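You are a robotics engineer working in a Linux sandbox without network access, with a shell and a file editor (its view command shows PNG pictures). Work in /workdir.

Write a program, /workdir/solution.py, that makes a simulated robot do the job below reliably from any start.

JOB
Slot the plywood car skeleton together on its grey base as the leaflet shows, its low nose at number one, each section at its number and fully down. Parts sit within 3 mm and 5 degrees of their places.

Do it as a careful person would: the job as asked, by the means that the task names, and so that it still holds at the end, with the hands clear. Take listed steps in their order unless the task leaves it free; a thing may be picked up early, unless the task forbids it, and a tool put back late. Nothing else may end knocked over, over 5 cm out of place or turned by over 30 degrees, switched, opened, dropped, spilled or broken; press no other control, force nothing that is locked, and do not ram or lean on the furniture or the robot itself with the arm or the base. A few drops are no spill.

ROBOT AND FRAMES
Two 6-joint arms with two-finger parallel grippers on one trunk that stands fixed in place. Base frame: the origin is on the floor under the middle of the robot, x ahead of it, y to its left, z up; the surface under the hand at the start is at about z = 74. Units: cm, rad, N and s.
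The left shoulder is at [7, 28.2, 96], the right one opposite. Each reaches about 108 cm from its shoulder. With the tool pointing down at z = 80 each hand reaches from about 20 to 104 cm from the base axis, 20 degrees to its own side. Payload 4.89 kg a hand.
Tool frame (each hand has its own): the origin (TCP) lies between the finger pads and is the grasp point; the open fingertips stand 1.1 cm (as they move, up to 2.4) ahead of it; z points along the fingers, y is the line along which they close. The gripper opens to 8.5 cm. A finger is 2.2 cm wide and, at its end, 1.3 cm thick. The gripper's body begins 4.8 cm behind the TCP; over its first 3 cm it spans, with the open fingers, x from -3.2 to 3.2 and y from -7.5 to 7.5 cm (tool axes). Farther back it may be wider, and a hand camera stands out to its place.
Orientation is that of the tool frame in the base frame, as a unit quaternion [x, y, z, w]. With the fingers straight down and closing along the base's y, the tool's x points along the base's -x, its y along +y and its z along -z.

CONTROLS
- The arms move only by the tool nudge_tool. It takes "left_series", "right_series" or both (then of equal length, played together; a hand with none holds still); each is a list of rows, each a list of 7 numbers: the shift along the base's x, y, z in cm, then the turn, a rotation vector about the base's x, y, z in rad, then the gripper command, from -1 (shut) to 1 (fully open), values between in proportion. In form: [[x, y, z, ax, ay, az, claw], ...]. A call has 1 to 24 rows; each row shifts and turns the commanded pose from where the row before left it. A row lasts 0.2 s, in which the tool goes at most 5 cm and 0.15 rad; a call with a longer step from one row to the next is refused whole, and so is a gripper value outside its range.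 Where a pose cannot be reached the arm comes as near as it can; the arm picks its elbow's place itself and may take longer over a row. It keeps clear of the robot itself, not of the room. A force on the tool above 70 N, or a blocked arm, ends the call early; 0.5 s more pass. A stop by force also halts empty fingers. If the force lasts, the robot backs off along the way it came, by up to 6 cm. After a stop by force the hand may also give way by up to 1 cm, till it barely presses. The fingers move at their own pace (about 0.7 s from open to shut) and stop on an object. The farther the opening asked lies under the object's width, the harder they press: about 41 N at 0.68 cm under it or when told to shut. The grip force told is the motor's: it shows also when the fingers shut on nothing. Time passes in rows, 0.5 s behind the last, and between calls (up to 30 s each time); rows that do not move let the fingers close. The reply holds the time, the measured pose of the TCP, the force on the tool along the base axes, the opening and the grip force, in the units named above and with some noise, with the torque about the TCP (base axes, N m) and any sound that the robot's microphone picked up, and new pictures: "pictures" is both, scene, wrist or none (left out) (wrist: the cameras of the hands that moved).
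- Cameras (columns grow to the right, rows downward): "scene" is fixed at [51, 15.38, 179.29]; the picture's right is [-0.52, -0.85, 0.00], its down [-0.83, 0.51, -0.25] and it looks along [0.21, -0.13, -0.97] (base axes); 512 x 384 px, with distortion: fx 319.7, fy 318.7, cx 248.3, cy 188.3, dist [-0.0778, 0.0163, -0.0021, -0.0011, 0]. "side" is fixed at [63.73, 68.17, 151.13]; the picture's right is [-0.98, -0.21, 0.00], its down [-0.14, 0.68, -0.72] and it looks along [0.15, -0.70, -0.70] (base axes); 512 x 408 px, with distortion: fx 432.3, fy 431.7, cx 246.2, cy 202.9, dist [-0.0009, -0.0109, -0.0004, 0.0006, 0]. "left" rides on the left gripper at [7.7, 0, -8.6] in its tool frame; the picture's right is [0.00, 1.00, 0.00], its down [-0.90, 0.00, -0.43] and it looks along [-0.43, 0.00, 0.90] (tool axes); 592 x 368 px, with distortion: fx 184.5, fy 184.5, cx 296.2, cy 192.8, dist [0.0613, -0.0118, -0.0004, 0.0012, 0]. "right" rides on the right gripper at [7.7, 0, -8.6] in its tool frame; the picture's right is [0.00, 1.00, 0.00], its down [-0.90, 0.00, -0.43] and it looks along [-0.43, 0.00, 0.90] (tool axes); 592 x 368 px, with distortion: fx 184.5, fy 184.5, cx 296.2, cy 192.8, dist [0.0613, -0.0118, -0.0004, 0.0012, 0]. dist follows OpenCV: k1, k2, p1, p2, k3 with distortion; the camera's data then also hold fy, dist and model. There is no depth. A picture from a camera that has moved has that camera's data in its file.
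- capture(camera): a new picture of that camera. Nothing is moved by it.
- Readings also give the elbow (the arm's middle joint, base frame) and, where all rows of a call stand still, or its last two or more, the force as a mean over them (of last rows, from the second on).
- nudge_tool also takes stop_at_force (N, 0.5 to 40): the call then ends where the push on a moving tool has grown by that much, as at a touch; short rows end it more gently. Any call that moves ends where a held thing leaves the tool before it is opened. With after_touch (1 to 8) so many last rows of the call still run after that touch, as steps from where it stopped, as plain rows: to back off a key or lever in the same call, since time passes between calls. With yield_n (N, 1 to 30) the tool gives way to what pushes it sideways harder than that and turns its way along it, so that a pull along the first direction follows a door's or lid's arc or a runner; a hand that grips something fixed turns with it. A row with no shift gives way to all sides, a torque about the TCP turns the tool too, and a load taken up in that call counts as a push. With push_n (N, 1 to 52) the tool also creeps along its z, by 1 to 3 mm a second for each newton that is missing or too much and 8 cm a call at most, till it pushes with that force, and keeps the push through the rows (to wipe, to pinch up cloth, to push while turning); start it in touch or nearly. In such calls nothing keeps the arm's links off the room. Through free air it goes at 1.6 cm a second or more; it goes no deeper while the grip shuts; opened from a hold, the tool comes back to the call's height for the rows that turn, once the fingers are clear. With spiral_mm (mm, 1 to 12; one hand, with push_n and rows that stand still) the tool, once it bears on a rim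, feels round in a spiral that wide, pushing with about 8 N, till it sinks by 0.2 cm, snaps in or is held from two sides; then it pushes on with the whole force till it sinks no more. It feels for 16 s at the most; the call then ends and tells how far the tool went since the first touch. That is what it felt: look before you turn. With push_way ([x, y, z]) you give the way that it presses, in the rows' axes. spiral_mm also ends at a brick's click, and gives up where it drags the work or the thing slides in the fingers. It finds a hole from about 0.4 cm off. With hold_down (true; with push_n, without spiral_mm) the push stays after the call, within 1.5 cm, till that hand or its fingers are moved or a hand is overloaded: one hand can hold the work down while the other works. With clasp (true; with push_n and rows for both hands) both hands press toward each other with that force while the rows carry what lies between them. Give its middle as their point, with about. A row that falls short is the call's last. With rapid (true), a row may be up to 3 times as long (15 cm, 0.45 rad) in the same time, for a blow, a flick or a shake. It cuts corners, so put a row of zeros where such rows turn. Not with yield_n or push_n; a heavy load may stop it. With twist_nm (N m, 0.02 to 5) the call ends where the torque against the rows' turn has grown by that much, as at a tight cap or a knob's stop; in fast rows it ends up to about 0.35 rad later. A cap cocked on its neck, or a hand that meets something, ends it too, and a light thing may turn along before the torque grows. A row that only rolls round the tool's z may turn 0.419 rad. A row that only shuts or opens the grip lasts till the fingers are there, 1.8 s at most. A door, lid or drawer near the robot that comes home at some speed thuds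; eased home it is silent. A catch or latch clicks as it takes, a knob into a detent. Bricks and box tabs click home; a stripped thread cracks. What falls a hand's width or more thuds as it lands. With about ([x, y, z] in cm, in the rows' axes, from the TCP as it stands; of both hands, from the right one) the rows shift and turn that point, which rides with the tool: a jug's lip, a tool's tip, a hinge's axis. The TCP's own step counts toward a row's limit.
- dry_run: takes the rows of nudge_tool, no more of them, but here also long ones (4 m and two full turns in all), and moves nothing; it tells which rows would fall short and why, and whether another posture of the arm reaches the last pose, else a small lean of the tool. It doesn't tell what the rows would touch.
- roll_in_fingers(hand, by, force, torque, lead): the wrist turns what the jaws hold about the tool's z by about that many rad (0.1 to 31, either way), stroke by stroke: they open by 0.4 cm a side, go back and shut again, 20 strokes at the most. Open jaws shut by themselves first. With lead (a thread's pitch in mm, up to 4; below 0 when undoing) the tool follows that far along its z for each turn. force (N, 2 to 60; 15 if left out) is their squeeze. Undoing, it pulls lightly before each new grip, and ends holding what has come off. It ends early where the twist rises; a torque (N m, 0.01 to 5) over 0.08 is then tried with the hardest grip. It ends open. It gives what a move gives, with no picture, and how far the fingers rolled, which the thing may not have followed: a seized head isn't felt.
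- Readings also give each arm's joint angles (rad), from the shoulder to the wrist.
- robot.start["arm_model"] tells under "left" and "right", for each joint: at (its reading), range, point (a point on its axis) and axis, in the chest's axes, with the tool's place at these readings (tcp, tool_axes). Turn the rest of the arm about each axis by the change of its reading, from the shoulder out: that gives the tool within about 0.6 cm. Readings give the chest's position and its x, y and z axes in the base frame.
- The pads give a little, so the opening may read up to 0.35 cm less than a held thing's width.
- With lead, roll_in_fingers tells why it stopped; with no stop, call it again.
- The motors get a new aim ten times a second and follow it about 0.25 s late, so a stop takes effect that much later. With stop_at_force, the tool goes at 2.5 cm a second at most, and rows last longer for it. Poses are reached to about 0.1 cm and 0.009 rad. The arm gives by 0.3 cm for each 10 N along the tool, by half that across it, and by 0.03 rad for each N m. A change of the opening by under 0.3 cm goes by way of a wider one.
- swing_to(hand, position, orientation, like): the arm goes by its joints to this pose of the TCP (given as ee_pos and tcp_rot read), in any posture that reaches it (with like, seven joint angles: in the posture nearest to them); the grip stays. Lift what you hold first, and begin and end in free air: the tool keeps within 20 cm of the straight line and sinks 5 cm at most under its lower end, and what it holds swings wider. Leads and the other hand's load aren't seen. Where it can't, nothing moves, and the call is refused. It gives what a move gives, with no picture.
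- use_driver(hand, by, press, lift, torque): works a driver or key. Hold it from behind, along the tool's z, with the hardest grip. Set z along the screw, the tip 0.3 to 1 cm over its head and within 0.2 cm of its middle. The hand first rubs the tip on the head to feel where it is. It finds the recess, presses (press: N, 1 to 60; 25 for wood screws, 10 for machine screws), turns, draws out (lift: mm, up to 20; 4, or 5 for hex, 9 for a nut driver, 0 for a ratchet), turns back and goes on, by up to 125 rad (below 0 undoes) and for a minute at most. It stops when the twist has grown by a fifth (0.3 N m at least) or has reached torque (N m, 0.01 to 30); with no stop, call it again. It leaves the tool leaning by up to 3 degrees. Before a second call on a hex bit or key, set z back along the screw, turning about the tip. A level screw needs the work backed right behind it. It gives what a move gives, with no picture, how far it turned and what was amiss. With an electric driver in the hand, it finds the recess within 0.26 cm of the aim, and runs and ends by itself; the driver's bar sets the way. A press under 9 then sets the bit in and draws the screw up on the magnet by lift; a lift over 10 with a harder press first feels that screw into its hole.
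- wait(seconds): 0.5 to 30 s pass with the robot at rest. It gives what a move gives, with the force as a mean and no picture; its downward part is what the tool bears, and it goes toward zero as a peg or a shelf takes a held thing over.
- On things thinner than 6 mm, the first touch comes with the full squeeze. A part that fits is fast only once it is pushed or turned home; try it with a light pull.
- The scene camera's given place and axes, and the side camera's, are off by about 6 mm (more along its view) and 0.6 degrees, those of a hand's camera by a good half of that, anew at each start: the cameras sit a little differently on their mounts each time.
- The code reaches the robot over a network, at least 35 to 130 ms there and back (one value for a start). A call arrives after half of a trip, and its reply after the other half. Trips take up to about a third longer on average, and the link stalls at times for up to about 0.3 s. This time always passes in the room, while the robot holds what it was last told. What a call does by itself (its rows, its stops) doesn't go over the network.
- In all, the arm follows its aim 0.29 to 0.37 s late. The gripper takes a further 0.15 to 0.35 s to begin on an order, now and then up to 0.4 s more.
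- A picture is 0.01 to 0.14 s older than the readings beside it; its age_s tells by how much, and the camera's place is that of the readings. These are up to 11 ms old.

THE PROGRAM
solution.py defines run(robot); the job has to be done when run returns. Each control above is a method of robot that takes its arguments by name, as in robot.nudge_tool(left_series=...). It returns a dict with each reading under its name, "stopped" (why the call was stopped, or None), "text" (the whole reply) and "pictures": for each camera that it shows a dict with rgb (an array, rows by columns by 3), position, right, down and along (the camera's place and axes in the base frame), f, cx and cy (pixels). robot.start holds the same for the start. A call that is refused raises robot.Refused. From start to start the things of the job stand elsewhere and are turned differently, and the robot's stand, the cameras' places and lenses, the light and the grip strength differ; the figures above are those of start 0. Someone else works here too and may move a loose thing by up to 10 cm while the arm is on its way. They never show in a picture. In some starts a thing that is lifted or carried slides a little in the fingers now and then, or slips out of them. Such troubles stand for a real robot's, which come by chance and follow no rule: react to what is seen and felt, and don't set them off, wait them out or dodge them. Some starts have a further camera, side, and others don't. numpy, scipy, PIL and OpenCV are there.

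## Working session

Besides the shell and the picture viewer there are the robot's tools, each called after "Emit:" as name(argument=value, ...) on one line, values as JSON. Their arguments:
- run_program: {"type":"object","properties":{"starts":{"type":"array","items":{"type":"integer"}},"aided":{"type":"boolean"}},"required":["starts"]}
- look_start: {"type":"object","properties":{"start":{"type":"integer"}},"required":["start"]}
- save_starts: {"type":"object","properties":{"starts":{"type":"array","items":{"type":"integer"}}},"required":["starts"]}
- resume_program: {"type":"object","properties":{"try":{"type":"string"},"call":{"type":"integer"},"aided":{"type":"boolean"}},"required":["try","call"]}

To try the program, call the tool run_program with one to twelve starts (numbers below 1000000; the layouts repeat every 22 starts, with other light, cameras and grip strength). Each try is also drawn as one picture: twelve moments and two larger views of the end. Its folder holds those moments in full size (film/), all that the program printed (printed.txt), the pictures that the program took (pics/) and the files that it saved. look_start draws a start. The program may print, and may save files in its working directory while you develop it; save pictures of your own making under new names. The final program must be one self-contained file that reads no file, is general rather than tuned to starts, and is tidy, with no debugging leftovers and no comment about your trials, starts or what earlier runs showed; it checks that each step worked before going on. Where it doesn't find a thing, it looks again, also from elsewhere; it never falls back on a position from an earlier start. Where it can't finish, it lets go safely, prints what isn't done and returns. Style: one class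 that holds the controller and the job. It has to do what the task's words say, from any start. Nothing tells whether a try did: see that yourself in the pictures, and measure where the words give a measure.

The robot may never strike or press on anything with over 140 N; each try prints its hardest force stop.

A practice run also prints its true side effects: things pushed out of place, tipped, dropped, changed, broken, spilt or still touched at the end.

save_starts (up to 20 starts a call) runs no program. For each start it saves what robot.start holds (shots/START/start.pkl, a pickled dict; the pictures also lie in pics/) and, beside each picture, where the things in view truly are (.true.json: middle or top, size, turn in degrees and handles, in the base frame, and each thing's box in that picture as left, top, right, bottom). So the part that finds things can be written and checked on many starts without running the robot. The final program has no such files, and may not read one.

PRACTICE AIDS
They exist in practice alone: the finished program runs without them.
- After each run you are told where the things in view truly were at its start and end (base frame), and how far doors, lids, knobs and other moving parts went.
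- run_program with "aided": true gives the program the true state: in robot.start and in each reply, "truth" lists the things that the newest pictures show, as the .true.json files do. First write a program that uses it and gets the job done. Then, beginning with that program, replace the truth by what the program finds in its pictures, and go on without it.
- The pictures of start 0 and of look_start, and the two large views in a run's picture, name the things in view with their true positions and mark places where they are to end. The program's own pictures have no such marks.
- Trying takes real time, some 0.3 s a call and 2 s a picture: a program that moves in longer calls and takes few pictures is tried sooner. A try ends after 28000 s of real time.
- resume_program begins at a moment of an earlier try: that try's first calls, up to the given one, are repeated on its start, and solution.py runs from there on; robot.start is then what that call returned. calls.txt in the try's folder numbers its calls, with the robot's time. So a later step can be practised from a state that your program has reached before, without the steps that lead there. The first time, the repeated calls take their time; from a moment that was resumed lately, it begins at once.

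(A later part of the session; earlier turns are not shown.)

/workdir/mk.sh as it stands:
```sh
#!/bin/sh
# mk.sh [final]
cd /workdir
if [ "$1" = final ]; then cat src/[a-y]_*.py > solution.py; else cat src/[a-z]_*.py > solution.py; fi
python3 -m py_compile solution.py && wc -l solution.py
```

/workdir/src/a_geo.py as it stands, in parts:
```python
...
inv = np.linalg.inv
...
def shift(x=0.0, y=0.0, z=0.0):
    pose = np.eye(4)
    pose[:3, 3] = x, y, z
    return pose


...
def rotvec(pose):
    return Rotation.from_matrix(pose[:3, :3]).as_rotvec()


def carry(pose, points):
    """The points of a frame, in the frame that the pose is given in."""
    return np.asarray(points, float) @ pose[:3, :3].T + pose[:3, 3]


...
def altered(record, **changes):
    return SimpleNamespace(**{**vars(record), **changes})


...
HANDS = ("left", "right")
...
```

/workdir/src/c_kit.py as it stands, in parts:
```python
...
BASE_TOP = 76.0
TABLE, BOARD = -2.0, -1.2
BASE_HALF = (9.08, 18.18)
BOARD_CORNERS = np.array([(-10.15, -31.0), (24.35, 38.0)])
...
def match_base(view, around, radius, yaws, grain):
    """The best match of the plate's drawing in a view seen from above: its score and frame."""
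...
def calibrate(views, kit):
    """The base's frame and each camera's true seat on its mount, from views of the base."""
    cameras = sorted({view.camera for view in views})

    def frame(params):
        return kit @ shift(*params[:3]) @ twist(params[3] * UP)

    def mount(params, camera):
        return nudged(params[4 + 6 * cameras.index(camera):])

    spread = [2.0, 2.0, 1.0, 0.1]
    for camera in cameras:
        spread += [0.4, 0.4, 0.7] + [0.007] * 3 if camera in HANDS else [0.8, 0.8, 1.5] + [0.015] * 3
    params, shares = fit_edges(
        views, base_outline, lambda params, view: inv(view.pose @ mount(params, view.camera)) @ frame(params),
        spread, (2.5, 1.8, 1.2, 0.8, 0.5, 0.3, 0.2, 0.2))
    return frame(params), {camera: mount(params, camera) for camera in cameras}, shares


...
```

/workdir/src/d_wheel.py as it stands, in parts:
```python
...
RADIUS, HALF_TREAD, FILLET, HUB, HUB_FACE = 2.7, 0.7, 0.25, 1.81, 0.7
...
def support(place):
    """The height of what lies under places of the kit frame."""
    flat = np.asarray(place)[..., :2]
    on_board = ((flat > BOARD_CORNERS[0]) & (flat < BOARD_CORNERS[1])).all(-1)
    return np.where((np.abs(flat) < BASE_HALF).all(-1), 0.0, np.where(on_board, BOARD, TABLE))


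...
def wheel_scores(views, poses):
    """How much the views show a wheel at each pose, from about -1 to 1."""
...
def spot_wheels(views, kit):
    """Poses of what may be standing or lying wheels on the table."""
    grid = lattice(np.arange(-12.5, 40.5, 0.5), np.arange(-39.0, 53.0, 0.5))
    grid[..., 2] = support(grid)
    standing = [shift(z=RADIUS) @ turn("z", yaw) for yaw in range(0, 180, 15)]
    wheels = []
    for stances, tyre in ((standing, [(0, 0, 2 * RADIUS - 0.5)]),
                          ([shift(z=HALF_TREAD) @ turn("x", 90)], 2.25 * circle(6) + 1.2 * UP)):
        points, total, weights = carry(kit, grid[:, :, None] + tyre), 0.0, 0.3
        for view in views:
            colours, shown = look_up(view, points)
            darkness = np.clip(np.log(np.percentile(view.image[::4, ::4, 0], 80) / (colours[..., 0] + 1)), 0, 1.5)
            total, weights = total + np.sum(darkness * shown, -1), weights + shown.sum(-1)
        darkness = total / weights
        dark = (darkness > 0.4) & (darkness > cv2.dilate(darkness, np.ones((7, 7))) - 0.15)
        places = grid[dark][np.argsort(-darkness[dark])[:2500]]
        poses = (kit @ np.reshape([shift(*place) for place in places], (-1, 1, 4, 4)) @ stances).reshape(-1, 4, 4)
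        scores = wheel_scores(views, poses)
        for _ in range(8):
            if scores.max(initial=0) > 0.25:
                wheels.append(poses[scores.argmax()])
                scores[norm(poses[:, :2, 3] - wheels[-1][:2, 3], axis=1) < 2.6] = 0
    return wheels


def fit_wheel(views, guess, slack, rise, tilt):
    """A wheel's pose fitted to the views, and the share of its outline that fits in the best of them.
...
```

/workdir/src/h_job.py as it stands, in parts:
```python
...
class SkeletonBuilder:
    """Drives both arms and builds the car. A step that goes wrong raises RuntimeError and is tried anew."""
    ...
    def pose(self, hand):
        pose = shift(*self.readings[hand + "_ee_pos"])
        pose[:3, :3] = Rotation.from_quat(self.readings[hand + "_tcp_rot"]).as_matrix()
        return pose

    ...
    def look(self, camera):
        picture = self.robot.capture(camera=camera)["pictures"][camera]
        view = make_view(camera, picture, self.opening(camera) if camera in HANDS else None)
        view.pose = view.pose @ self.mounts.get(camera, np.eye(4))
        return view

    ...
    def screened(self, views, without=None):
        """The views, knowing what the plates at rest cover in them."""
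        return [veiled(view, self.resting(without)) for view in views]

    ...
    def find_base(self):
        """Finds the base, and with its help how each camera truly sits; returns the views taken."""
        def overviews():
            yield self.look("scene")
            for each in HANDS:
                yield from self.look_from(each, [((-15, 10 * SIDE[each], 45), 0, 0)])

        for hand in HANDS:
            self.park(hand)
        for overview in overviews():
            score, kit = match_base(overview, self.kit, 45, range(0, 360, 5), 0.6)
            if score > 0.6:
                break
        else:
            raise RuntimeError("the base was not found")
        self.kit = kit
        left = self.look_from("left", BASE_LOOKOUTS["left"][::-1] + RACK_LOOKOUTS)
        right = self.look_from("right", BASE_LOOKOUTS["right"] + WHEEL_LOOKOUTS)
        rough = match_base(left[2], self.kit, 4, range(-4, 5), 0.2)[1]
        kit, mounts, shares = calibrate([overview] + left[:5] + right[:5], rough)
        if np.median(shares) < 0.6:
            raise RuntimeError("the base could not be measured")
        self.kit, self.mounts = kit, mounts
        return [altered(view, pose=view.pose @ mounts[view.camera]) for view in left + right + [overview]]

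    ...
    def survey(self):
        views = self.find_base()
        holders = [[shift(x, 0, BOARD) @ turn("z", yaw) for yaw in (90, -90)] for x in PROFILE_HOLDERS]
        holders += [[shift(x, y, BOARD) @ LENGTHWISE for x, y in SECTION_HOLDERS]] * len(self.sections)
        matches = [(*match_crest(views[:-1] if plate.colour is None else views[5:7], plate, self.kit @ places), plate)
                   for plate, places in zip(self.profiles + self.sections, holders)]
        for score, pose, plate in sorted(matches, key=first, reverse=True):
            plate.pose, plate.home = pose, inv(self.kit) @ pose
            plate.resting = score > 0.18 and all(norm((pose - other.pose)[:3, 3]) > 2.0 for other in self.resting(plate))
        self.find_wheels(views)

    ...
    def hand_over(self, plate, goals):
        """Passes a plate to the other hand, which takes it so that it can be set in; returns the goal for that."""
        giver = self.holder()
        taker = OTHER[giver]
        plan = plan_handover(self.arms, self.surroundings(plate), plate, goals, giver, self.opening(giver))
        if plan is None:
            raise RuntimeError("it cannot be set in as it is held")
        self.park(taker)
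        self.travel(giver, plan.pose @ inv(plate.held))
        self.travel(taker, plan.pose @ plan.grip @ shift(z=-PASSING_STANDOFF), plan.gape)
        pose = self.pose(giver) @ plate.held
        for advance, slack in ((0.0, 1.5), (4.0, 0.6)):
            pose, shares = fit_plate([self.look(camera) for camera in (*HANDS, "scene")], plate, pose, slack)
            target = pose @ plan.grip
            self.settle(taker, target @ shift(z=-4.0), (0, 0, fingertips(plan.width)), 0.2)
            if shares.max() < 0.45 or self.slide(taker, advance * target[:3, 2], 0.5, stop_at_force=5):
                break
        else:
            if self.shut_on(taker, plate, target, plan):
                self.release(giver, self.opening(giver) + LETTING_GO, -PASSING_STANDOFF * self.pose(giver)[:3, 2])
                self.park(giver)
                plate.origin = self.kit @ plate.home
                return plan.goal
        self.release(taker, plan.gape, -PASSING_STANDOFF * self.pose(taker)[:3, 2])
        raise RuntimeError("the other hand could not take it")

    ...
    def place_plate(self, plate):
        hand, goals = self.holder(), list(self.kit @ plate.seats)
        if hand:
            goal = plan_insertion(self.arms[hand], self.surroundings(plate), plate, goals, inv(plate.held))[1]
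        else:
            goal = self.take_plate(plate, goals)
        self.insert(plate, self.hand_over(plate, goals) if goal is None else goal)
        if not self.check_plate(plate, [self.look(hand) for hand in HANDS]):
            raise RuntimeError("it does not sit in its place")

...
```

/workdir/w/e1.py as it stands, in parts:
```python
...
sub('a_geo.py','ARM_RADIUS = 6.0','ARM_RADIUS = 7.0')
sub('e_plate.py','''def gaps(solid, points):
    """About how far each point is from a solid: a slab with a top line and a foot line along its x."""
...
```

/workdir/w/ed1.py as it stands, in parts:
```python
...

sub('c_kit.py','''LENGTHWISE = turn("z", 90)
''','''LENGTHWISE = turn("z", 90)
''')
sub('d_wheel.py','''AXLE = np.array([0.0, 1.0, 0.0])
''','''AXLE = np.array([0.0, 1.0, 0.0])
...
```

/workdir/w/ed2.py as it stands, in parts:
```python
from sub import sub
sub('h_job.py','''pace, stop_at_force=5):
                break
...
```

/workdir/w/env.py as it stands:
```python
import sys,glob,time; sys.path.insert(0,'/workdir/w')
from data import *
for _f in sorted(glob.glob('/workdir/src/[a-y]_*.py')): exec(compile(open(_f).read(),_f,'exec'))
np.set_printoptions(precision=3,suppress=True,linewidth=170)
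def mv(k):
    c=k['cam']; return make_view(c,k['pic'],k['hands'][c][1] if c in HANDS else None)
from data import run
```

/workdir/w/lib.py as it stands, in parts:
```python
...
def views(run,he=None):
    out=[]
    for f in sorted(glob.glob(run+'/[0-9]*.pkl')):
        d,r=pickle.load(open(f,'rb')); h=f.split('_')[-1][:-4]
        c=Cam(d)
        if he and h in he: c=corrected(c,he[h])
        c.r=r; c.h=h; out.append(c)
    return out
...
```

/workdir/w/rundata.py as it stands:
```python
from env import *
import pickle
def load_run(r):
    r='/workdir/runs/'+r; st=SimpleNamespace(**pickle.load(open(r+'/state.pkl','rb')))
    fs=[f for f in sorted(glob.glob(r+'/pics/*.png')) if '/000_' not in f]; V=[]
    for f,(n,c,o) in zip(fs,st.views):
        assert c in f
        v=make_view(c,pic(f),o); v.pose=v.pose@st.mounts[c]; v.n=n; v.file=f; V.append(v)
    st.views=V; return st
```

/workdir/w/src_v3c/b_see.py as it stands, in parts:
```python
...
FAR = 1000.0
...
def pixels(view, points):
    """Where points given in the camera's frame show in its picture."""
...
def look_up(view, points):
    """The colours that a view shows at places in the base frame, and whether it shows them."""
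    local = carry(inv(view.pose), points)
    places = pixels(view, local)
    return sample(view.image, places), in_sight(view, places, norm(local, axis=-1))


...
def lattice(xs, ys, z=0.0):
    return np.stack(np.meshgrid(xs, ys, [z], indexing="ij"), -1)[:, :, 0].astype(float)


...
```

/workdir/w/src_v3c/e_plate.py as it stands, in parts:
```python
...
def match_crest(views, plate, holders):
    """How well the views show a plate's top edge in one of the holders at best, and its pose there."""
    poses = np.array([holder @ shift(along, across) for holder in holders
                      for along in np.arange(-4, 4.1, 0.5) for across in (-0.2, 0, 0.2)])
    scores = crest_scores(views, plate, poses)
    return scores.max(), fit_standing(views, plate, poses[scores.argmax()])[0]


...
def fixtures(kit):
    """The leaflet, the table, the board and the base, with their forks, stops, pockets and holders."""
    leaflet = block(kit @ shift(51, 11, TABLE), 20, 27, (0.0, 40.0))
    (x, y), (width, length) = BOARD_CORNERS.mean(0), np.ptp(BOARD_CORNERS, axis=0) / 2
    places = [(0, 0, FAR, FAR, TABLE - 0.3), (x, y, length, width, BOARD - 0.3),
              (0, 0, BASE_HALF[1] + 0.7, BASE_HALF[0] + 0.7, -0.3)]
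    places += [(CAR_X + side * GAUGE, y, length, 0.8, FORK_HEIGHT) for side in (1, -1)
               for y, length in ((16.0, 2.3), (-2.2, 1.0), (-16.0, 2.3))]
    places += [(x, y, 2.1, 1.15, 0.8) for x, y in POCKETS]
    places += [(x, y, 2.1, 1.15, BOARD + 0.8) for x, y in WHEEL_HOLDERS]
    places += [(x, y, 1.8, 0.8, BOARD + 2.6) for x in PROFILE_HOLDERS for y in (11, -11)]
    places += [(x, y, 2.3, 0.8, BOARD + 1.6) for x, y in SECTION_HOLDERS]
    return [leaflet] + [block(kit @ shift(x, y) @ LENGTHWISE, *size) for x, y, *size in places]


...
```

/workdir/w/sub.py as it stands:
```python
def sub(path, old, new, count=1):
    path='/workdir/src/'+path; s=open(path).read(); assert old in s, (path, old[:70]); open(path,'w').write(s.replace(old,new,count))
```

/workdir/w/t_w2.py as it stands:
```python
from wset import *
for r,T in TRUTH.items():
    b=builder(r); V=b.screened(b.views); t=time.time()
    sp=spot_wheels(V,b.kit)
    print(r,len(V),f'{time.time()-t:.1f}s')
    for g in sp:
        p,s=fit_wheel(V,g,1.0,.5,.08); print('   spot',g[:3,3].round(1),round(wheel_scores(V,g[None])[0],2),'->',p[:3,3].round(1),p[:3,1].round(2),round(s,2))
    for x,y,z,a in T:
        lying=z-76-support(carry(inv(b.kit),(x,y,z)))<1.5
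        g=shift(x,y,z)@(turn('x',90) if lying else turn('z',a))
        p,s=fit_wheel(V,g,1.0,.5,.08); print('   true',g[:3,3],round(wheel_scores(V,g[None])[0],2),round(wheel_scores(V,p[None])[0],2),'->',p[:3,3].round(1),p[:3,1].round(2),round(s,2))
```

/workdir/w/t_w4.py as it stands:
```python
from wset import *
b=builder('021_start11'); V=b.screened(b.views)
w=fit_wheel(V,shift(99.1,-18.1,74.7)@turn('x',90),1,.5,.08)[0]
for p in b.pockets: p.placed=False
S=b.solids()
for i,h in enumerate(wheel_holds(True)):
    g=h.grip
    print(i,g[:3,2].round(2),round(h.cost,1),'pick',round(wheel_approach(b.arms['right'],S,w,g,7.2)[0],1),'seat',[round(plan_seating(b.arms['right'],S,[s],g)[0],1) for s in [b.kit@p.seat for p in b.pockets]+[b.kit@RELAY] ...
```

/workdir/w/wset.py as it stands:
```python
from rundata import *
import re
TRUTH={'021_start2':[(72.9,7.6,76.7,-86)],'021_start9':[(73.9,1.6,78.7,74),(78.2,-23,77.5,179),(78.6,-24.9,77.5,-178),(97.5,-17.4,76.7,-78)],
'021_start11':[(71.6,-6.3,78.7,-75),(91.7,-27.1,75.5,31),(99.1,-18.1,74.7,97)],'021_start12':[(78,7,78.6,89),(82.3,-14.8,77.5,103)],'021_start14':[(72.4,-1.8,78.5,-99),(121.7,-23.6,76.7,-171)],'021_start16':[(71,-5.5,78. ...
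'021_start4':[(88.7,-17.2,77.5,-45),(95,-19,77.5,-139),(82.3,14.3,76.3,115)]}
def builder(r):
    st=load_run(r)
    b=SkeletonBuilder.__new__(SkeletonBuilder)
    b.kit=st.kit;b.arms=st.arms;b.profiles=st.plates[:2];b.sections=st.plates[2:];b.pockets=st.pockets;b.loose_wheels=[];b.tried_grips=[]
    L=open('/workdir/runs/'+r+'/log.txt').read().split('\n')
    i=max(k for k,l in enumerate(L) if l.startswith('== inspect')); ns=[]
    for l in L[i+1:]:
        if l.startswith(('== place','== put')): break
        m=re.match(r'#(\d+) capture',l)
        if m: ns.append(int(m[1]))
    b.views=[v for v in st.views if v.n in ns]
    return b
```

View /workdir/w/a.png

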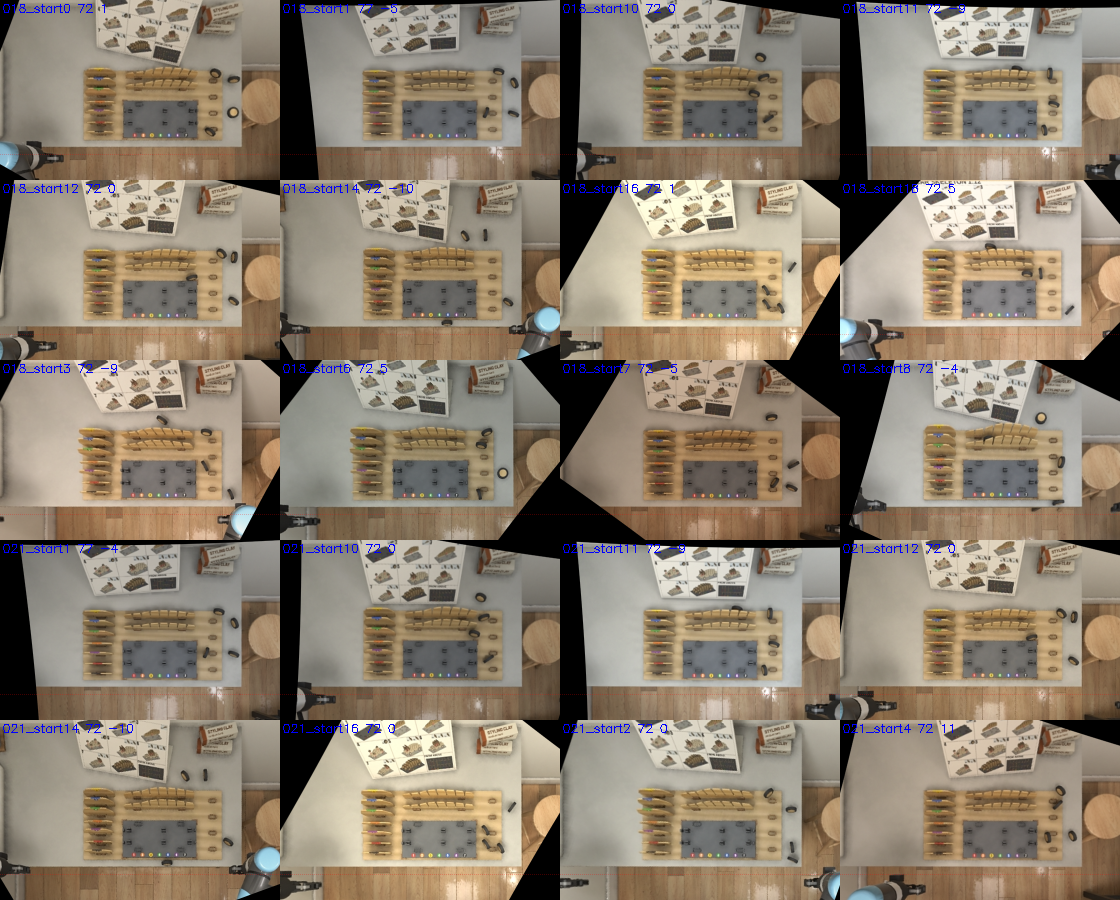

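```bash
cd /workdir/w; cat > t_e2.py <<'E'
from rundata import *
for r in sorted(glob.glob('/workdir/runs/018_*'))+sorted(glob.glob('/workdir/runs/021_*')):
    r=r.split('/')[-1]; st=load_run(r); v=[v for v in st.views if v.camera=='scene'][0]
    s,k=match_base(v,st.kit,8,range(-6,7,2),.3); d=inv(st.kit)@k
    v0=altered(v,pose=v.pose@inv(st.mounts['scene'])); s0,k0=match_base(v0,st.kit,8,range(-6,7,2),.3)
    print(r,round(s,2),d[:2,3].round(1),'raw',(inv(st.kit)@k0)[:2,3].round(1),'mount',st.mounts['scene'][:3,3].round(1),np.degrees(rotvec(st.mounts['scene'])).round(1),[ (st.mounts[h][:3,3].round(1).tolist(),np.degrees(rotvec(st.mounts[h])).round(1).tolist()) for h in HANDS])
E
python3 t_e2.py
```

```text
018_start0 0.9 [-0.2  0.1] raw [-0.2  1. ] mount [ 0.2 -0.  -0.2] [0.2 0.4 0.1] [([-0.2, -0.0, -0.0], [-0.3, -0.0, 0.1]), ([0.2, 0.0, -0.2], [-0.1, 0.1, 0.3])]
018_start1 0.92 [-0.2  0.1] raw [ 0.4 -0.5] mount [-0.2  0.1  1.1] [-0.2 -0.2  0.5] [([-0.1, -0.0, -0.0], [-0.4, -0.2, -0.0]), ([-0.1, 0.2, -0.3], [-0.3, 0.2, -0.1])]
018_start10 0.92 [-0.2  0.1] raw [-0.8  0.4] mount [ 0.1 -0.   1. ] [0.3 0.1 0.2] [([0.0, 0.1, -0.7], [-0.2, 0.2, 0.5]), ([-0.4, -0.1, -0.5], [0.3, 0.3, 0.1])]
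018_start11 0.91 [-0.2  0.1] raw [-0.2  1. ] mount [ 0.2  0.  -0.1] [0.1 0.5 0.5] [([-0.2, 0.1, -0.1], [-0.1, -0.6, -0.1]), ([0.1, 0.2, 0.2], [-0.3, -0.0, 0.1])]
018_start12 0.9 [-0.2  0.1] raw [ 1.  -0.2] mount [0.1 0.3 0.6] [-0.5  0.  -0.2] [([0.2, 0.0, -0.6], [-0.3, 0.1, -0.3]), ([0.1, 0.4, 0.3], [-0.3, -0.1, 0.0])]
018_start14 0.91 [-0.2  0.1] raw [2.5 0.7] mount [-0.   0.3 -0.7] [-0.9 -0.1 -0.3] [([0.3, 0.5, -0.2], [0.2, -0.1, -0.0]), ([-0.4, 0.3, -0.2], [-0.3, 0.4, 0.1])]
018_start16 0.9 [-0.2  0.1] raw [-0.5 -0.2] mount [ 0.  -0.1  0.2] [ 0.2  0.1 -0.4] [([0.0, -0.3, 0.1], [0.3, 0.0, 0.0]), ([0.5, 0.0, -0.0], [-0.1, -0.1, -0.0])]
018_start18 0.9 [-0.2  0.1] raw [1.9 1.6] mount [-0.1  0.3 -0.8] [-0.8 -0.1  0. ] [([0.1, -0.0, -0.6], [0.2, 0.3, -0.1]), ([-0.1, -0.1, 0.6], [-0.4, 0.1, 0.2])]
018_start3 0.9 [-0.2  0.1] raw [-0.2 -1.4] mount [-0.1 -0.3 -0.3] [ 0.5 -0.2 -0.2] [([-0.0, 0.3, 0.3], [0.2, -0.0, 0.0]), ([-0.1, -0.0, 0.4], [-0.0, 0.1, -0.4])]
018_start6 0.91 [-0.2  4.3] raw [-0.2  2.2] mount [-0.2 -0.4  1.1] [ 0.7 -0.5 -0.2] [([0.3, 0.1, 0.3], [0.2, 0.0, 0.1]), ([0.1, 0.1, -0.8], [0.0, 0.2, -0.0])]
018_start7 0.92 [-0.2  0.1] raw [-0.5  0.7] mount [ 0.  -0.1  0.1] [0.4 0.1 0.3] [([-0.2, -0.1, -0.3], [0.0, 0.4, 0.2]), ([0.4, 0.3, -0.7], [-0.0, 0.1, 0.1])]
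018_start8 0.91 [-0.2 -0.2] raw [ 0.1 -0.2] mount [ 0.   0.1 -0.1] [-0.1  0.   0.1] [([-0.3, 0.2, -0.3], [0.0, 0.0, 0.1]), ([0.3, 0.1, -0.4], [-0.1, -0.3, -0.1])]
021_start1 0.92 [-0.2  0.1] raw [ 0.1 -0.5] mount [-0.2  0.1  1. ] [-0.2 -0.2  0.5] [([-0.1, -0.0, -0.0], [-0.4, -0.2, 0.0]), ([-0.0, 0.2, -0.3], [-0.3, 0.1, 0.0])]
021_start10 0.91 [-0.2  0.1] raw [-0.8  0.4] mount [ 0.1 -0.   1. ] [0.3 0.1 0.2] [([0.0, 0.1, -0.8], [-0.2, 0.2, 0.5]), ([-0.4, -0.1, -0.5], [0.3, 0.2, 0.2])]
021_start11 0.91 [-0.2  0.1] raw [-0.2  1. ] mount [ 0.2  0.  -0.1] [0.1 0.5 0.5] [([-0.2, 0.1, -0.1], [-0.1, -0.7, -0.1]), ([0.1, 0.2, 0.1], [-0.3, -0.1, 0.1])]
021_start12 0.91 [0.1 0.1] raw [ 1.  -0.2] mount [0.1 0.3 0.6] [-0.5  0.  -0.3] [([0.2, 0.0, -0.6], [-0.2, 0.1, -0.3]), ([0.1, 0.4, 0.3], [-0.3, -0.0, -0.0])]
021_start14 0.91 [-0.2  0.1] raw [2.5 0.7] mount [-0.   0.3 -0.8] [-0.9 -0.1 -0.3] [([0.3, 0.5, -0.2], [0.2, -0.1, -0.0]), ([-0.4, 0.3, -0.2], [-0.3, 0.4, 0.1])]
021_start16 0.91 [0.1 0.1] raw [-0.5 -0.2] mount [ 0.  -0.1  0.2] [ 0.2  0.1 -0.4] [([0.0, -0.3, 0.1], [0.3, 0.0, 0.1]), ([0.5, 0.0, -0.0], [-0.1, -0.1, -0.0])]
021_start2 0.9 [-0.2  0.1] raw [0.1 0.1] mount [-0.  -0.  -0.2] [ 0.  -0.1 -0.1] [([0.2, -0.1, 0.1], [0.0, -0.4, -0.1]), ([-0.1, -0.2, -0.3], [-0.2, -0.2, 0.0])]
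021_start4 0.9 [-0.2  0.1] raw [-0.5  0.1] mount [ 0.  -0.   0.1] [ 0.2 -0.1 -0.5] [([-0.1, 0.1, -0.4], [-0.1, 0.2, 0.3]), ([0.3, 0.3, -1.2], [-0.3, 0.2, -0.2])]
021_start5 0.91 [-0.2  0.1] raw [0.1 0.1] mount [ 0.1  0.1 -1. ] [-0.   0.1  0.7] [([-0.2, 0.2, 0.2], [0.3, -0.0, 0.1]), ([-0.0, 0.1, -0.4], [-0.1, 0.1, 0.2])]
021_start6 0.92 [-0.2  4.3] raw [-0.2  2.2] mount [-0.2 -0.4  1.1] [ 0.7 -0.5 -0.2] [([0.3, 0.0, 0.3], [0.2, 0.0, 0.1]), ([0.1, 0.1, -0.8], [0.1, 0.1, -0.0])]
021_start7 0.91 [-0.2  0.1] raw [-0.5  0.7] mount [ 0.  -0.1  0.1] [0.4 0.1 0.2] [([-0.2, -0.1, -0.3], [0.0, 0.4, 0.2]), ([0.4, 0.3, -0.7], [-0.0, 0.1, 0.0])]
021_start9 0.92 [-0.2  0.1] raw [-0.8  0.7] mount [0.2 0.  1. ] [0.2 0.4 0. ] [([-0.1, 0.1, 1.1], [0.2, 0.2, -0.1]), ([-0.4, -0.3, 0.1], [-0.0, 0.5, -0.5])]
```

```bash
cd /workdir/w; cat > ed3.py <<'E'
from sub import sub
sub('e_plate.py','''    places = [(0, 0, FAR, FAR, TABLE - 0.3), (x, y''','''    places = [(TABLE_EDGE + FAR, 0, FAR, FAR, TABLE - 0.3), (x, y''')
sub('c_kit.py','''TABLE, BOARD = -2.0, -1.2
''','''TABLE, BOARD, TABLE_EDGE = -2.0, -1.2, -17.0
''')
sub('c_kit.py','''    """The base's frame and each camera's true seat on its mount, from views of the base."""
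    cameras = sorted({view.camera for view in views})

    def frame''','''    """The base's frame and the true seat of each hand's camera on its mount, from their views of the base."""
    def frame''')
sub('c_kit.py','6 * cameras.index(camera)','6 * HANDS.index(camera)')
sub('c_kit.py','''    spread = [2.0, 2.0, 1.0, 0.1]
    for camera in cameras:
        spread += [0.4, 0.4, 0.7] + [0.007] * 3 if camera in HANDS else [0.8, 0.8, 1.5] + [0.015] * 3
''','''    spread = [2.0, 2.0, 1.0, 0.1] + [0.4, 0.4, 0.7, 0.007, 0.007, 0.007] * len(HANDS)
''')
sub('c_kit.py','for camera in cameras}, shares','for camera in HANDS}, shares')
h='h_job.py'
sub(h,'calibrate([overview] + left[:5] + right[:5], rough)','calibrate(left[:5] + right[:5], rough)')
sub(h,'for view in left + right + [overview]]','for view in left + right]')
sub(h,'match_crest(views[:-1] if plate.colour','match_crest(views if plate.colour')
sub(h,'[self.look(camera) for camera in (*HANDS, "scene")]','[self.look(hand) for hand in HANDS]')
sub('d_wheel.py','for _ in range(8):','for _ in range(24):')
sub('d_wheel.py','axis=1) < 2.6] = 0','axis=1) < 1.8] = 0')
E
python3 ed3.py; sed -i "s/v.pose=v.pose@st.mounts\[c\]/v.pose=v.pose@st.mounts.get(c,np.eye(4))/" rundata.py; python3 t_w4.py | sed 's/np.float64//g'; python3 t_w2.py | grep -E "start|true| (0\.[789].?|1\.0)$"
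```

```text
0 [ 0.    0.64 -0.77] 1.2 pick inf seat [inf, inf, (0.1), (0.1), 0.0]
1 [ 0.   -0.64 -0.77] 4.2 pick inf seat [inf, inf, (0.1), inf, 0.0]
2 [ 0.    0.77 -0.64] 1.8 pick inf seat [inf, inf, (0.1), (0.1), 0.0]
3 [ 0.   -0.77 -0.64] 1.8 pick inf seat [inf, inf, (0.1), (7.0), 0.0]
4 [ 0.    0.87 -0.5 ] 2.2 pick inf seat [inf, inf, (0.4), (0.4), 0.0]
5 [ 0.   -0.87 -0.5 ] 2.2 pick inf seat [inf, inf, (0.1), (6.8), (1.6)]
6 [ 0.    0.94 -0.34] 2.0 pick inf seat [inf, inf, inf, inf, 0.0]
7 [ 0.   -0.94 -0.34] 2.0 pick 0.8 seat [inf, inf, (2.4), (6.6), (0.9)]
8 [ 0.    0.98 -0.17] 1.5 pick inf seat [inf, inf, inf, inf, inf]
9 [ 0.   -0.98 -0.17] 1.5 pick 4.6 seat [inf, inf, (2.7), inf, (2.8)]
10 [0. 1. 0.] 1.0 pick inf seat [inf, inf, inf, inf, inf]
11 [ 0. -1. -0.] 1.0 pick inf seat [inf, inf, inf, inf, inf]
12 [ 0.    0.64 -0.77] 4.2 pick inf seat [inf, inf, (0.1), inf, 0.0]
13 [ 0.   -0.64 -0.77] 1.2 pick inf seat [inf, inf, (0.1), (0.1), 0.0]
14 [ 0.    0.77 -0.64] 1.8 pick inf seat [inf, inf, (0.1), (7.0), 0.0]
15 [ 0.   -0.77 -0.64] 1.8 pick inf seat [inf, inf, (0.1), (0.1), 0.0]
16 [ 0.    0.87 -0.5 ] 2.2 pick inf seat [inf, inf, (0.1), (6.8), (1.6)]
17 [ 0.   -0.87 -0.5 ] 2.2 pick 1.5 seat [inf, inf, (0.4), (0.4), 0.0]
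18 [ 0.    0.94 -0.34] 2.0 pick inf seat [inf, inf, (2.4), (6.6), (0.9)]
19 [ 0.   -0.94 -0.34] 2.0 pick 0.8 seat [inf, inf, inf, inf, 0.0]
20 [ 0.    0.98 -0.17] 1.5 pick inf seat [inf, inf, (2.7), inf, (2.8)]
21 [ 0.   -0.98 -0.17] 1.5 pick 7.8 seat [inf, inf, inf, inf, inf]
22 [ 0.  1. -0.] 1.0 pick inf seat [inf, inf, inf, inf, inf]
23 [ 0. -1.  0.] 1.0 pick inf seat [inf, inf, inf, inf, inf]
021_start2 13 0.8s
   spot [66.  10.9 78.7] 0.57 -> [66.6 10.9 78.7] [-1.  0.  0.] 0.86
   true [72.9  7.6 76.7] 0.0 0.0 -> [72.9  7.7 76.7] [-0.    0.01  1.  ] 0.91
021_start9 13 0.8s
   spot [ 97.1 -17.6  76.7] 0.66 -> [ 97.6 -17.5  76.8] [-0.98 -0.2   0.  ] 0.99
   true [73.9  1.6 78.7] 0.0 0.0 -> [74.   1.6 78.8] [-0.96  0.29  0.01] 0.79
   true [ 78.2 -23.   77.5] 0.32 0.35 -> [ 78.3 -23.1  77.5] [-0.02 -1.   -0.01] 0.83
   true [ 78.6 -24.9  77.5] 0.41 0.41 -> [ 78.7 -24.9  77.6] [ 0.04 -1.   -0.  ] 0.77
   true [ 97.5 -17.4  76.7] 0.56 0.55 -> [ 97.6 -17.5  76.8] [ 0.98  0.2  -0.  ] 0.99
021_start11 9 0.6s
   spot [72.1 -5.9 78.7] 0.44 -> [71.6 -6.2 78.7] [-0.97 -0.26 -0.01] 0.82
   spot [80.1  0.6 78.7] 0.37 -> [79.5  1.1 78.8] [-1. -0. -0.] 0.72
   spot [ 99.6 -17.9  74.7] 0.86 -> [ 99.2 -18.   74.7] [-0.01  0.    1.  ] 0.95
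   spot [ 91.6 -26.9  75.5] 0.83 -> [ 91.7 -27.   75.6] [-0.01 -0.01  1.  ] 1.0
   true [71.6 -6.3 78.7] 0.0 0.0 -> [71.6 -6.2 78.7] [0.97 0.26 0.01] 0.82
   true [ 91.7 -27.1  75.5] 0.85 0.88 -> [ 91.7 -27.   75.6] [-0.01 -0.01  1.  ] 1.0
   true [ 99.1 -18.1  74.7] 0.81 0.86 -> [ 99.2 -18.   74.7] [-0.01  0.    1.  ] 0.95
021_start12 13 0.7s
   spot [ 92.  -35.5  76.7] 0.62 -> [ 92.1 -35.6  76.7] [-0.03  1.    0.  ] 1.0
   spot [ 82.4 -15.   77.5] 0.41 -> [ 82.2 -14.8  77.5] [-0.98 -0.22 -0.  ] 0.91
   true [78.   7.  78.6] -0.52 -0.27 -> [78.2  6.8 78.4] [-0.97  0.07 -0.25] 0.39
   true [ 82.3 -14.8  77.5] 0.4 0.39 -> [ 82.2 -14.8  77.5] [-0.98 -0.22 -0.  ] 0.91
021_start14 13 0.7s
   spot [80.   0.9 78.7] 0.33 -> [79.4  1.  78.7] [-1. -0.  0.] 0.91
   true [72.4 -1.8 78.5] -0.55 -0.21 -> [72.5 -2.  78.2] [ 0.97 -0.05  0.25] 0.24
   true [121.7 -23.6  76.7] 0.55 0.55 -> [121.6 -23.6  76.7] [ 0.17 -0.98 -0.01] 0.93
021_start16 13 0.7s
   spot [66.  10.9 78.7] 0.64 -> [66.5 11.  78.7] [-1.   -0.01  0.02] 0.82
   spot [79.5 10.9 78.7] 0.3 -> [79.2 11.  78.8] [-1. -0.  0.] 0.91
   true [71.  -5.5 78.7] 0.0 0.0 -> [71.  -5.5 78.7] [1.   0.01 0.01] 0.9
021_start4 13 0.8s
   spot [ 95.  -18.5  77.5] 0.67 -> [ 95.  -18.9  77.5] [-0.66  0.75  0.01] 1.0
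   spot [ 89.  -17.   77.5] 0.36 -> [ 88.6 -17.2  77.5] [-0.71 -0.71 -0.  ] 0.98
   spot [82.5 14.5 75.5] 0.33 -> [82.2 14.3 76.3] [0.3  0.   0.95] 0.99
   true [ 88.7 -17.2  77.5] 0.44 0.47 -> [ 88.6 -17.2  77.5] [0.71 0.71 0.  ] 0.98
   true [ 95.  -19.   77.5] 0.56 0.6 -> [ 95.  -18.9  77.5] [ 0.66 -0.75 -0.01] 1.0
   true [82.3 14.3 76.3] 0.52 0.5 -> [82.2 14.2 76.3] [0.3  0.   0.95] 0.99
```

```bash
cd /workdir/w; cat > t_w5.py <<'E'
from wset import *
b=builder('021_start9'); V=b.screened(b.views); kit=b.kit
grid = lattice(np.arange(2, 11, 0.5), np.arange(-28, -21, 0.5)); grid[..., 2] = support(grid)
points, total, weights = carry(kit, grid[:, :, None] + [(0,0,4.9)]), 0.0, 0.3
for view in V:
    colours, shown = look_up(view, points)
    darkness = np.clip(np.log(np.percentile(view.image[::4, ::4, 0], 80) / (colours[..., 0] + 1)), 0, 1.5)
    total, weights = total + np.sum(darkness * shown, -1), weights + shown.sum(-1)
print((total/weights).round(1))
P=np.array([kit@shift(*g)@shift(z=RADIUS) for g in grid.reshape(-1,3)])
print(wheel_scores(V,P).reshape(grid.shape[:2]).round(1))
ims=[]
for v in V:
    p=pixels(v,carry(inv(v.pose),np.array([78.4,-24,77.5]))).astype(int)
    im=cv2.copyMakeBorder(v.image.astype(np.uint8),60,60,60,60,0)
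    if 0<=p[0]<592 and 0<=p[1]<368: ims.append(cv2.resize(im[p[1]+15:p[1]+105,p[0]+15:p[0]+105],None,fx=2.5,fy=2.5))
ims+=[0*ims[0]]*(-len(ims)%5)
cv2.imwrite('a.png',np.vstack([np.hstack(ims[i:i+5]) for i in range(0,len(ims),5)])[:,:,::-1])
E
python3 t_w5.py
```

```text
[[0.1 0.1 0.1 0.1 0.1 0.1 0.1 0.2 0.3 0.3 0.5 0.5 0.4 0.4]
 [0.1 0.1 0.1 0.1 0.1 0.1 0.1 0.3 0.4 0.6 0.4 0.5 0.4 0.2]
 [0.  0.1 0.1 0.1 0.2 0.2 0.4 0.6 0.8 0.6 0.6 0.7 0.5 0.2]
 [0.1 0.  0.1 0.1 0.2 0.3 0.6 0.6 0.5 0.5 0.5 0.6 0.4 0.2]
 [0.1 0.1 0.1 0.1 0.3 0.4 0.8 0.6 0.6 0.6 0.8 0.7 0.5 0.4]
 [0.2 0.3 0.3 0.3 0.3 0.8 0.9 1.  0.9 0.8 0.8 0.8 0.6 0.6]
 [0.2 0.2 0.3 0.3 0.6 0.9 1.  1.3 1.  0.9 1.  0.8 0.3 0.4]
 [0.1 0.1 0.2 0.4 1.  0.9 1.  1.4 1.  0.9 1.  0.6 0.3 0.5]
 [0.1 0.1 0.1 0.4 1.  1.  1.1 1.2 1.  0.9 1.1 0.5 0.4 0.3]
 [0.1 0.1 0.2 0.4 1.  1.  1.1 1.2 1.1 1.  1.1 0.6 0.4 0.2]
 [0.1 0.2 0.2 0.5 1.1 1.1 1.1 1.2 1.1 1.1 1.1 0.6 0.2 0.2]
 [0.2 0.2 0.3 0.5 1.1 1.1 1.2 1.3 1.1 1.1 1.1 0.5 0.2 0.2]
 [0.2 0.2 0.3 0.5 0.9 1.1 1.1 1.  0.9 0.8 0.8 0.5 0.4 0.4]
 [0.3 0.3 0.3 0.4 0.5 0.8 0.9 0.8 0.8 0.8 0.6 0.5 0.4 0.3]
 [0.3 0.3 0.3 0.3 0.3 0.5 0.6 0.6 0.6 0.6 0.5 0.5 0.4 0.5]
 [0.2 0.2 0.1 0.1 0.1 0.3 0.4 0.5 0.5 0.5 0.5 0.6 0.4 0.3]
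 [0.1 0.2 0.1 0.1 0.1 0.1 0.4 0.3 0.4 0.4 0.4 0.5 0.4 0.4]
 [0.1 0.1 0.1 0.1 0.1 0.1 0.4 0.3 0.4 0.4 0.5 0.5 0.3 0.3]]
[[-0.4 -0.4 -0.5 -0.4 -0.4 -0.3 -0.3 -0.2 -0.3 -0.2 -0.3 -0.4 -0.4 -0.5]
 [-0.3 -0.4 -0.4 -0.3 -0.3 -0.2 -0.2 -0.1 -0.2 -0.2 -0.3 -0.3 -0.4 -0.4]
 [-0.3 -0.3 -0.3 -0.2 -0.2 -0.2 -0.2 -0.1 -0.2 -0.3 -0.3 -0.3 -0.4 -0.4]
 [-0.3 -0.4 -0.4 -0.3 -0.2 -0.3 -0.2 -0.1 -0.1 -0.2 -0.3 -0.3 -0.4 -0.4]
 [-0.3 -0.4 -0.4 -0.3 -0.3 -0.2 -0.1 -0.1 -0.2 -0.2 -0.3 -0.4 -0.4 -0.5]
 [-0.4 -0.4 -0.4 -0.3 -0.3 -0.1 -0.1 -0.1 -0.1 -0.2 -0.3 -0.3 -0.4 -0.5]
 [-0.4 -0.4 -0.5 -0.4 -0.3 -0.1 -0.1 -0.1  0.  -0.1 -0.2 -0.3 -0.4 -0.5]
 [-0.5 -0.5 -0.6 -0.4 -0.2  0.   0.1  0.1  0.1  0.1 -0.1 -0.3 -0.4 -0.6]
 [-0.5 -0.5 -0.5 -0.3 -0.   0.2  0.3  0.3  0.3  0.3  0.1 -0.2 -0.4 -0.5]
 [-0.5 -0.5 -0.4 -0.1  0.2  0.4  0.3  0.3  0.4  0.4  0.1 -0.2 -0.5 -0.5]
 [-0.5 -0.5 -0.4 -0.2  0.1  0.2  0.3  0.2  0.2  0.2 -0.1 -0.4 -0.5 -0.6]
 [-0.5 -0.5 -0.4 -0.2 -0.   0.   0.1 -0.  -0.  -0.1 -0.2 -0.4 -0.5 -0.6]
 [-0.4 -0.4 -0.4 -0.3 -0.1 -0.1 -0.1 -0.1 -0.1 -0.1 -0.2 -0.3 -0.5 -0.6]
 [-0.4 -0.4 -0.4 -0.2 -0.1 -0.1 -0.1 -0.1 -0.1 -0.1 -0.3 -0.4 -0.4 -0.5]
 [-0.4 -0.4 -0.4 -0.3 -0.2 -0.1 -0.1 -0.2 -0.1 -0.1 -0.3 -0.4 -0.4 -0.5]
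 [-0.3 -0.3 -0.4 -0.4 -0.3 -0.3 -0.2 -0.1 -0.1 -0.2 -0.2 -0.4 -0.4 -0.5]
 [-0.3 -0.4 -0.4 -0.3 -0.2 -0.2 -0.1 -0.1 -0.1 -0.1 -0.2 -0.4 -0.4 -0.5]
 [-0.3 -0.4 -0.4 -0.3 -0.2 -0.2 -0.1 -0.1 -0.1 -0.1 -0.3 -0.4 -0.4 -0.5]]
```

View /workdir/w/a.png

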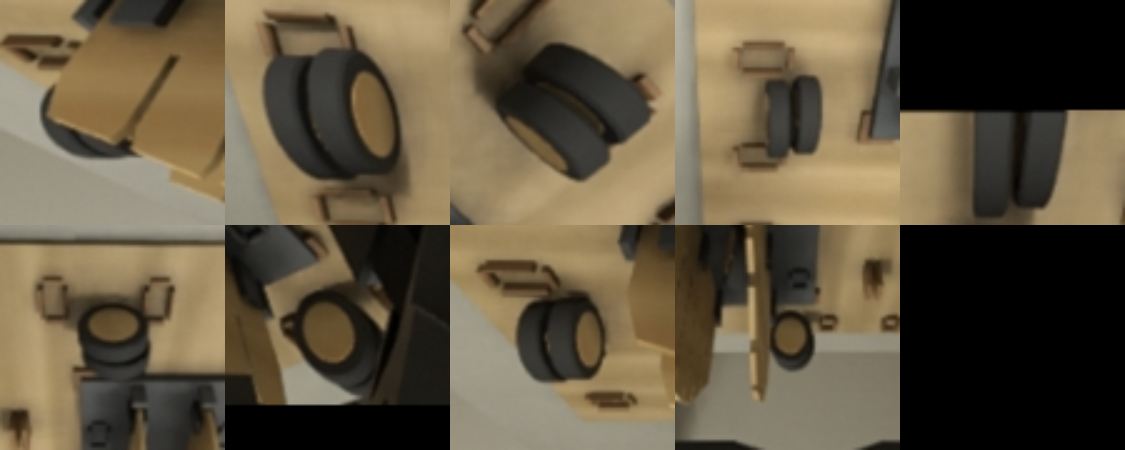

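```bash
cd /workdir/w; python3 - <<'E'
from sub import sub
sub('d_wheel.py','(darkness > cv2.dilate(darkness, np.ones((7, 7))) - 0.15)','(darkness > 0.75 * cv2.dilate(darkness, np.ones((7, 7))))')
sub('d_wheel.py','[:2500]','[:4000]')
E
python3 t_w2.py | grep -E "start|spot.* (0\.[789].?|1\.0)$"; cat > t_w6.py <<'E'
from wset import *
import copy
for r in sorted(glob.glob('/workdir/runs/018_*'))+sorted(glob.glob('/workdir/runs/021_*'))[::2]:
    r=r.split('/')[-1]; st=load_run(r); b=SkeletonBuilder.__new__(SkeletonBuilder)
    b.kit=st.kit;b.arms=st.arms;b.profiles=st.plates[:2];b.sections=st.plates[2:];b.pockets=st.pockets;b.loose_wheels=[]
    for p in st.plates: p.pose=st.kit@p.home; p.resting=True
    for p in b.pockets: p.placed=False
    V=b.screened(st.views[1:17]); t=time.time(); sp=spot_wheels(V,b.kit); t1=time.time()-t
    F=[fit_wheel(V,g,1.0,.5,.08) for g in sp]
    print(r,len(sp),f'{t1:.1f}s {time.time()-t:.1f}s',[(i,round(float(s),2),carry(inv(b.kit),p[:3,3]).round().tolist()[:2]) for i,(p,s) in enumerate(F) if s>.6])
E
python3 t_w6.py
```

```text
021_start2 13 1.1s
   spot [66.  10.9 78.7] 0.57 -> [66.6 10.9 78.7] [-1.  0.  0.] 0.86
021_start9 13 1.0s
   spot [ 97.1 -17.6  76.7] 0.66 -> [ 97.6 -17.5  76.8] [-0.98 -0.2   0.  ] 0.99
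   spot [ 78.6 -25.1  77.5] 0.43 -> [ 78.7 -24.9  77.6] [-0.04  1.    0.  ] 0.77
   spot [73.6  2.5 78.7] 0.41 -> [74.   1.7 78.9] [-0.96  0.28  0.01] 0.78
021_start11 9 1.0s
   spot [72.1 -5.9 78.7] 0.44 -> [71.6 -6.2 78.7] [-0.97 -0.26 -0.01] 0.82
   spot [80.1  0.6 78.7] 0.37 -> [79.5  1.1 78.8] [-1. -0. -0.] 0.72
   spot [ 99.6 -17.9  74.7] 0.86 -> [ 99.2 -18.   74.7] [-0.01  0.    1.  ] 0.95
   spot [ 91.6 -26.9  75.5] 0.83 -> [ 91.7 -27.   75.6] [-0.01 -0.01  1.  ] 1.0
021_start12 13 0.9s
   spot [ 92.  -35.5  76.7] 0.62 -> [ 92.1 -35.6  76.7] [-0.03  1.    0.  ] 1.0
   spot [ 82.4 -15.   77.5] 0.41 -> [ 82.2 -14.8  77.5] [-0.98 -0.22 -0.  ] 0.91
021_start14 13 1.0s
   spot [80.   0.9 78.7] 0.33 -> [79.4  1.  78.7] [-1. -0.  0.] 0.91
021_start16 13 1.0s
   spot [66.  10.9 78.7] 0.64 -> [66.5 11.  78.7] [-1.   -0.01  0.02] 0.82
   spot [110.5  -5.6  76.7] 0.4 -> [110.6  -5.4  77.1] [-0.01  1.   -0.05] 0.7
   spot [79.5 10.9 78.7] 0.3 -> [79.2 11.  78.8] [-1. -0.  0.] 0.91
021_start4 13 1.1s
   spot [ 95.  -18.5  77.5] 0.67 -> [ 95.  -18.9  77.5] [-0.66  0.75  0.01] 1.0
   spot [ 88.5 -17.5  77.5] 0.55 -> [ 88.6 -17.2  77.5] [-0.71 -0.71 -0.01] 0.98
   spot [82.5 14.5 75.5] 0.33 -> [82.2 14.3 76.3] [0.3  0.   0.95] 0.99
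018_start0 11 1.6s 2.8s [(0, 1.0, [19.0, -36.0]), (1, 0.99, [22.0, -27.0]), (2, 0.96, [-7.0, -24.0]), (9, 1.0, [3.0, -36.0])]
018_start1 24 1.6s 4.1s [(0, 0.96, [3.0, -36.0]), (1, 1.0, [18.0, -37.0]), (2, 1.0, [23.0, -29.0]), (3, 0.99, [3.0, -22.0])]
018_start10 15 1.5s 2.9s [(0, 1.0, [20.0, -21.0]), (1, 0.99, [30.0, -20.0]), (2, 0.99, [12.0, -16.0]), (3, 0.95, [-0.0, -23.0])]
018_start11 31 1.5s 4.8s [(0, 1.0, [22.0, -24.0]), (1, 1.0, [7.0, -26.0]), (2, 1.0, [-5.0, -21.0]), (3, 0.73, [33.0, -10.0]), (7, 1.0, [22.0, -24.0])]
018_start12 12 1.5s 2.8s [(0, 1.0, [22.0, -30.0]), (1, 1.0, [-1.0, -36.0]), (2, 1.0, [20.0, -36.0]), (3, 0.99, [10.0, -15.0])]
018_start14 16 1.6s 3.3s [(0, 1.0, [31.0, -23.0]), (1, 0.95, [31.0, -13.0]), (2, 0.99, [-2.0, -34.0]), (3, 1.0, [-12.0, -4.0]), (4, 0.95, [31.0, -13.0]), (6, 1.0, [31.0, -23.0])]
018_start16 8 1.6s 2.4s [(0, 1.0, [16.0, -36.0]), (1, 0.98, [-3.0, -23.0]), (2, 0.98, [4.0, -23.0]), (3, 0.98, [-5.0, -30.0]), (4, 1.0, [16.0, -36.0])]
018_start18 19 1.6s 3.7s [(0, 0.89, [-6.0, -35.0]), (1, 0.95, [12.0, -21.0]), (2, 0.96, [12.0, -14.0])]
018_start3 6 1.5s 2.2s [(0, 1.0, [6.0, -23.0]), (1, 0.99, [-8.0, -35.0]), (2, 1.0, [22.0, -24.0])]
018_start6 10 1.6s 2.6s [(0, 0.98, [-8.0, -24.0]), (1, 0.99, [16.0, -25.0]), (2, 1.0, [22.0, -27.0]), (9, 1.0, [3.0, -36.0])]
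018_start7 8 1.8s 2.7s [(0, 1.0, [30.0, -25.0]), (1, 0.95, [7.0, -36.0]), (2, 1.0, [-2.0, -26.0]), (3, 0.99, [-4.0, -35.0]), (5, 0.94, [7.0, -36.0]), (6, 0.95, [7.0, -36.0])]
018_start8 20 1.8s 4.5s [(0, 1.0, [7.0, -29.0]), (1, 0.94, [-12.0, -28.0]), (16, 0.61, [-7.0, 31.0]), (18, 1.0, [30.0, -20.0])]
021_start1 22 2.2s 6.0s [(0, 1.0, [23.0, -29.0]), (1, 0.96, [2.0, -36.0]), (2, 1.0, [18.0, -37.0]), (3, 0.99, [3.0, -23.0]), (8, 0.6, [-2.0, -2.0]), (15, 1.0, [23.0, -29.0])]
021_start11 31 1.8s 5.1s [(0, 1.0, [22.0, -24.0]), (1, 0.99, [-5.0, -22.0]), (2, 0.98, [7.0, -26.0]), (3, 0.76, [33.0, -10.0]), (9, 1.0, [22.0, -24.0]), (15, 0.67, [-7.0, 29.0])]
021_start14 17 1.7s 3.6s [(0, 1.0, [31.0, -23.0]), (1, 0.95, [31.0, -13.0]), (2, 0.99, [-2.0, -34.0]), (3, 0.97, [31.0, -13.0]), (4, 1.0, [-12.0, -4.0]), (5, 1.0, [31.0, -23.0])]
021_start2 19 2.0s 4.2s [(0, 1.0, [14.0, -36.0]), (1, 0.9, [-10.0, -36.0]), (2, 1.0, [22.0, -25.0]), (3, 1.0, [-4.0, -36.0]), (8, 0.64, [-10.0, -36.0])]
021_start5 13 1.6s 3.5s [(0, 1.0, [12.0, -36.0]), (1, 0.87, [-8.0, -36.0]), (2, 1.0, [23.0, -28.0]), (3, 1.0, [16.0, -30.0]), (5, 0.65, [16.0, -30.0]), (7, 0.61, [-7.0, 29.0])]
021_start7 8 2.3s 3.4s [(0, 1.0, [30.0, -25.0]), (1, 1.0, [-2.0, -26.0]), (2, 0.93, [7.0, -36.0]), (3, 0.99, [-4.0, -35.0]), (4, 0.95, [7.0, -36.0])]
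```

```bash
cd /workdir; ./mk.sh
```

```text
1757 solution.py
```

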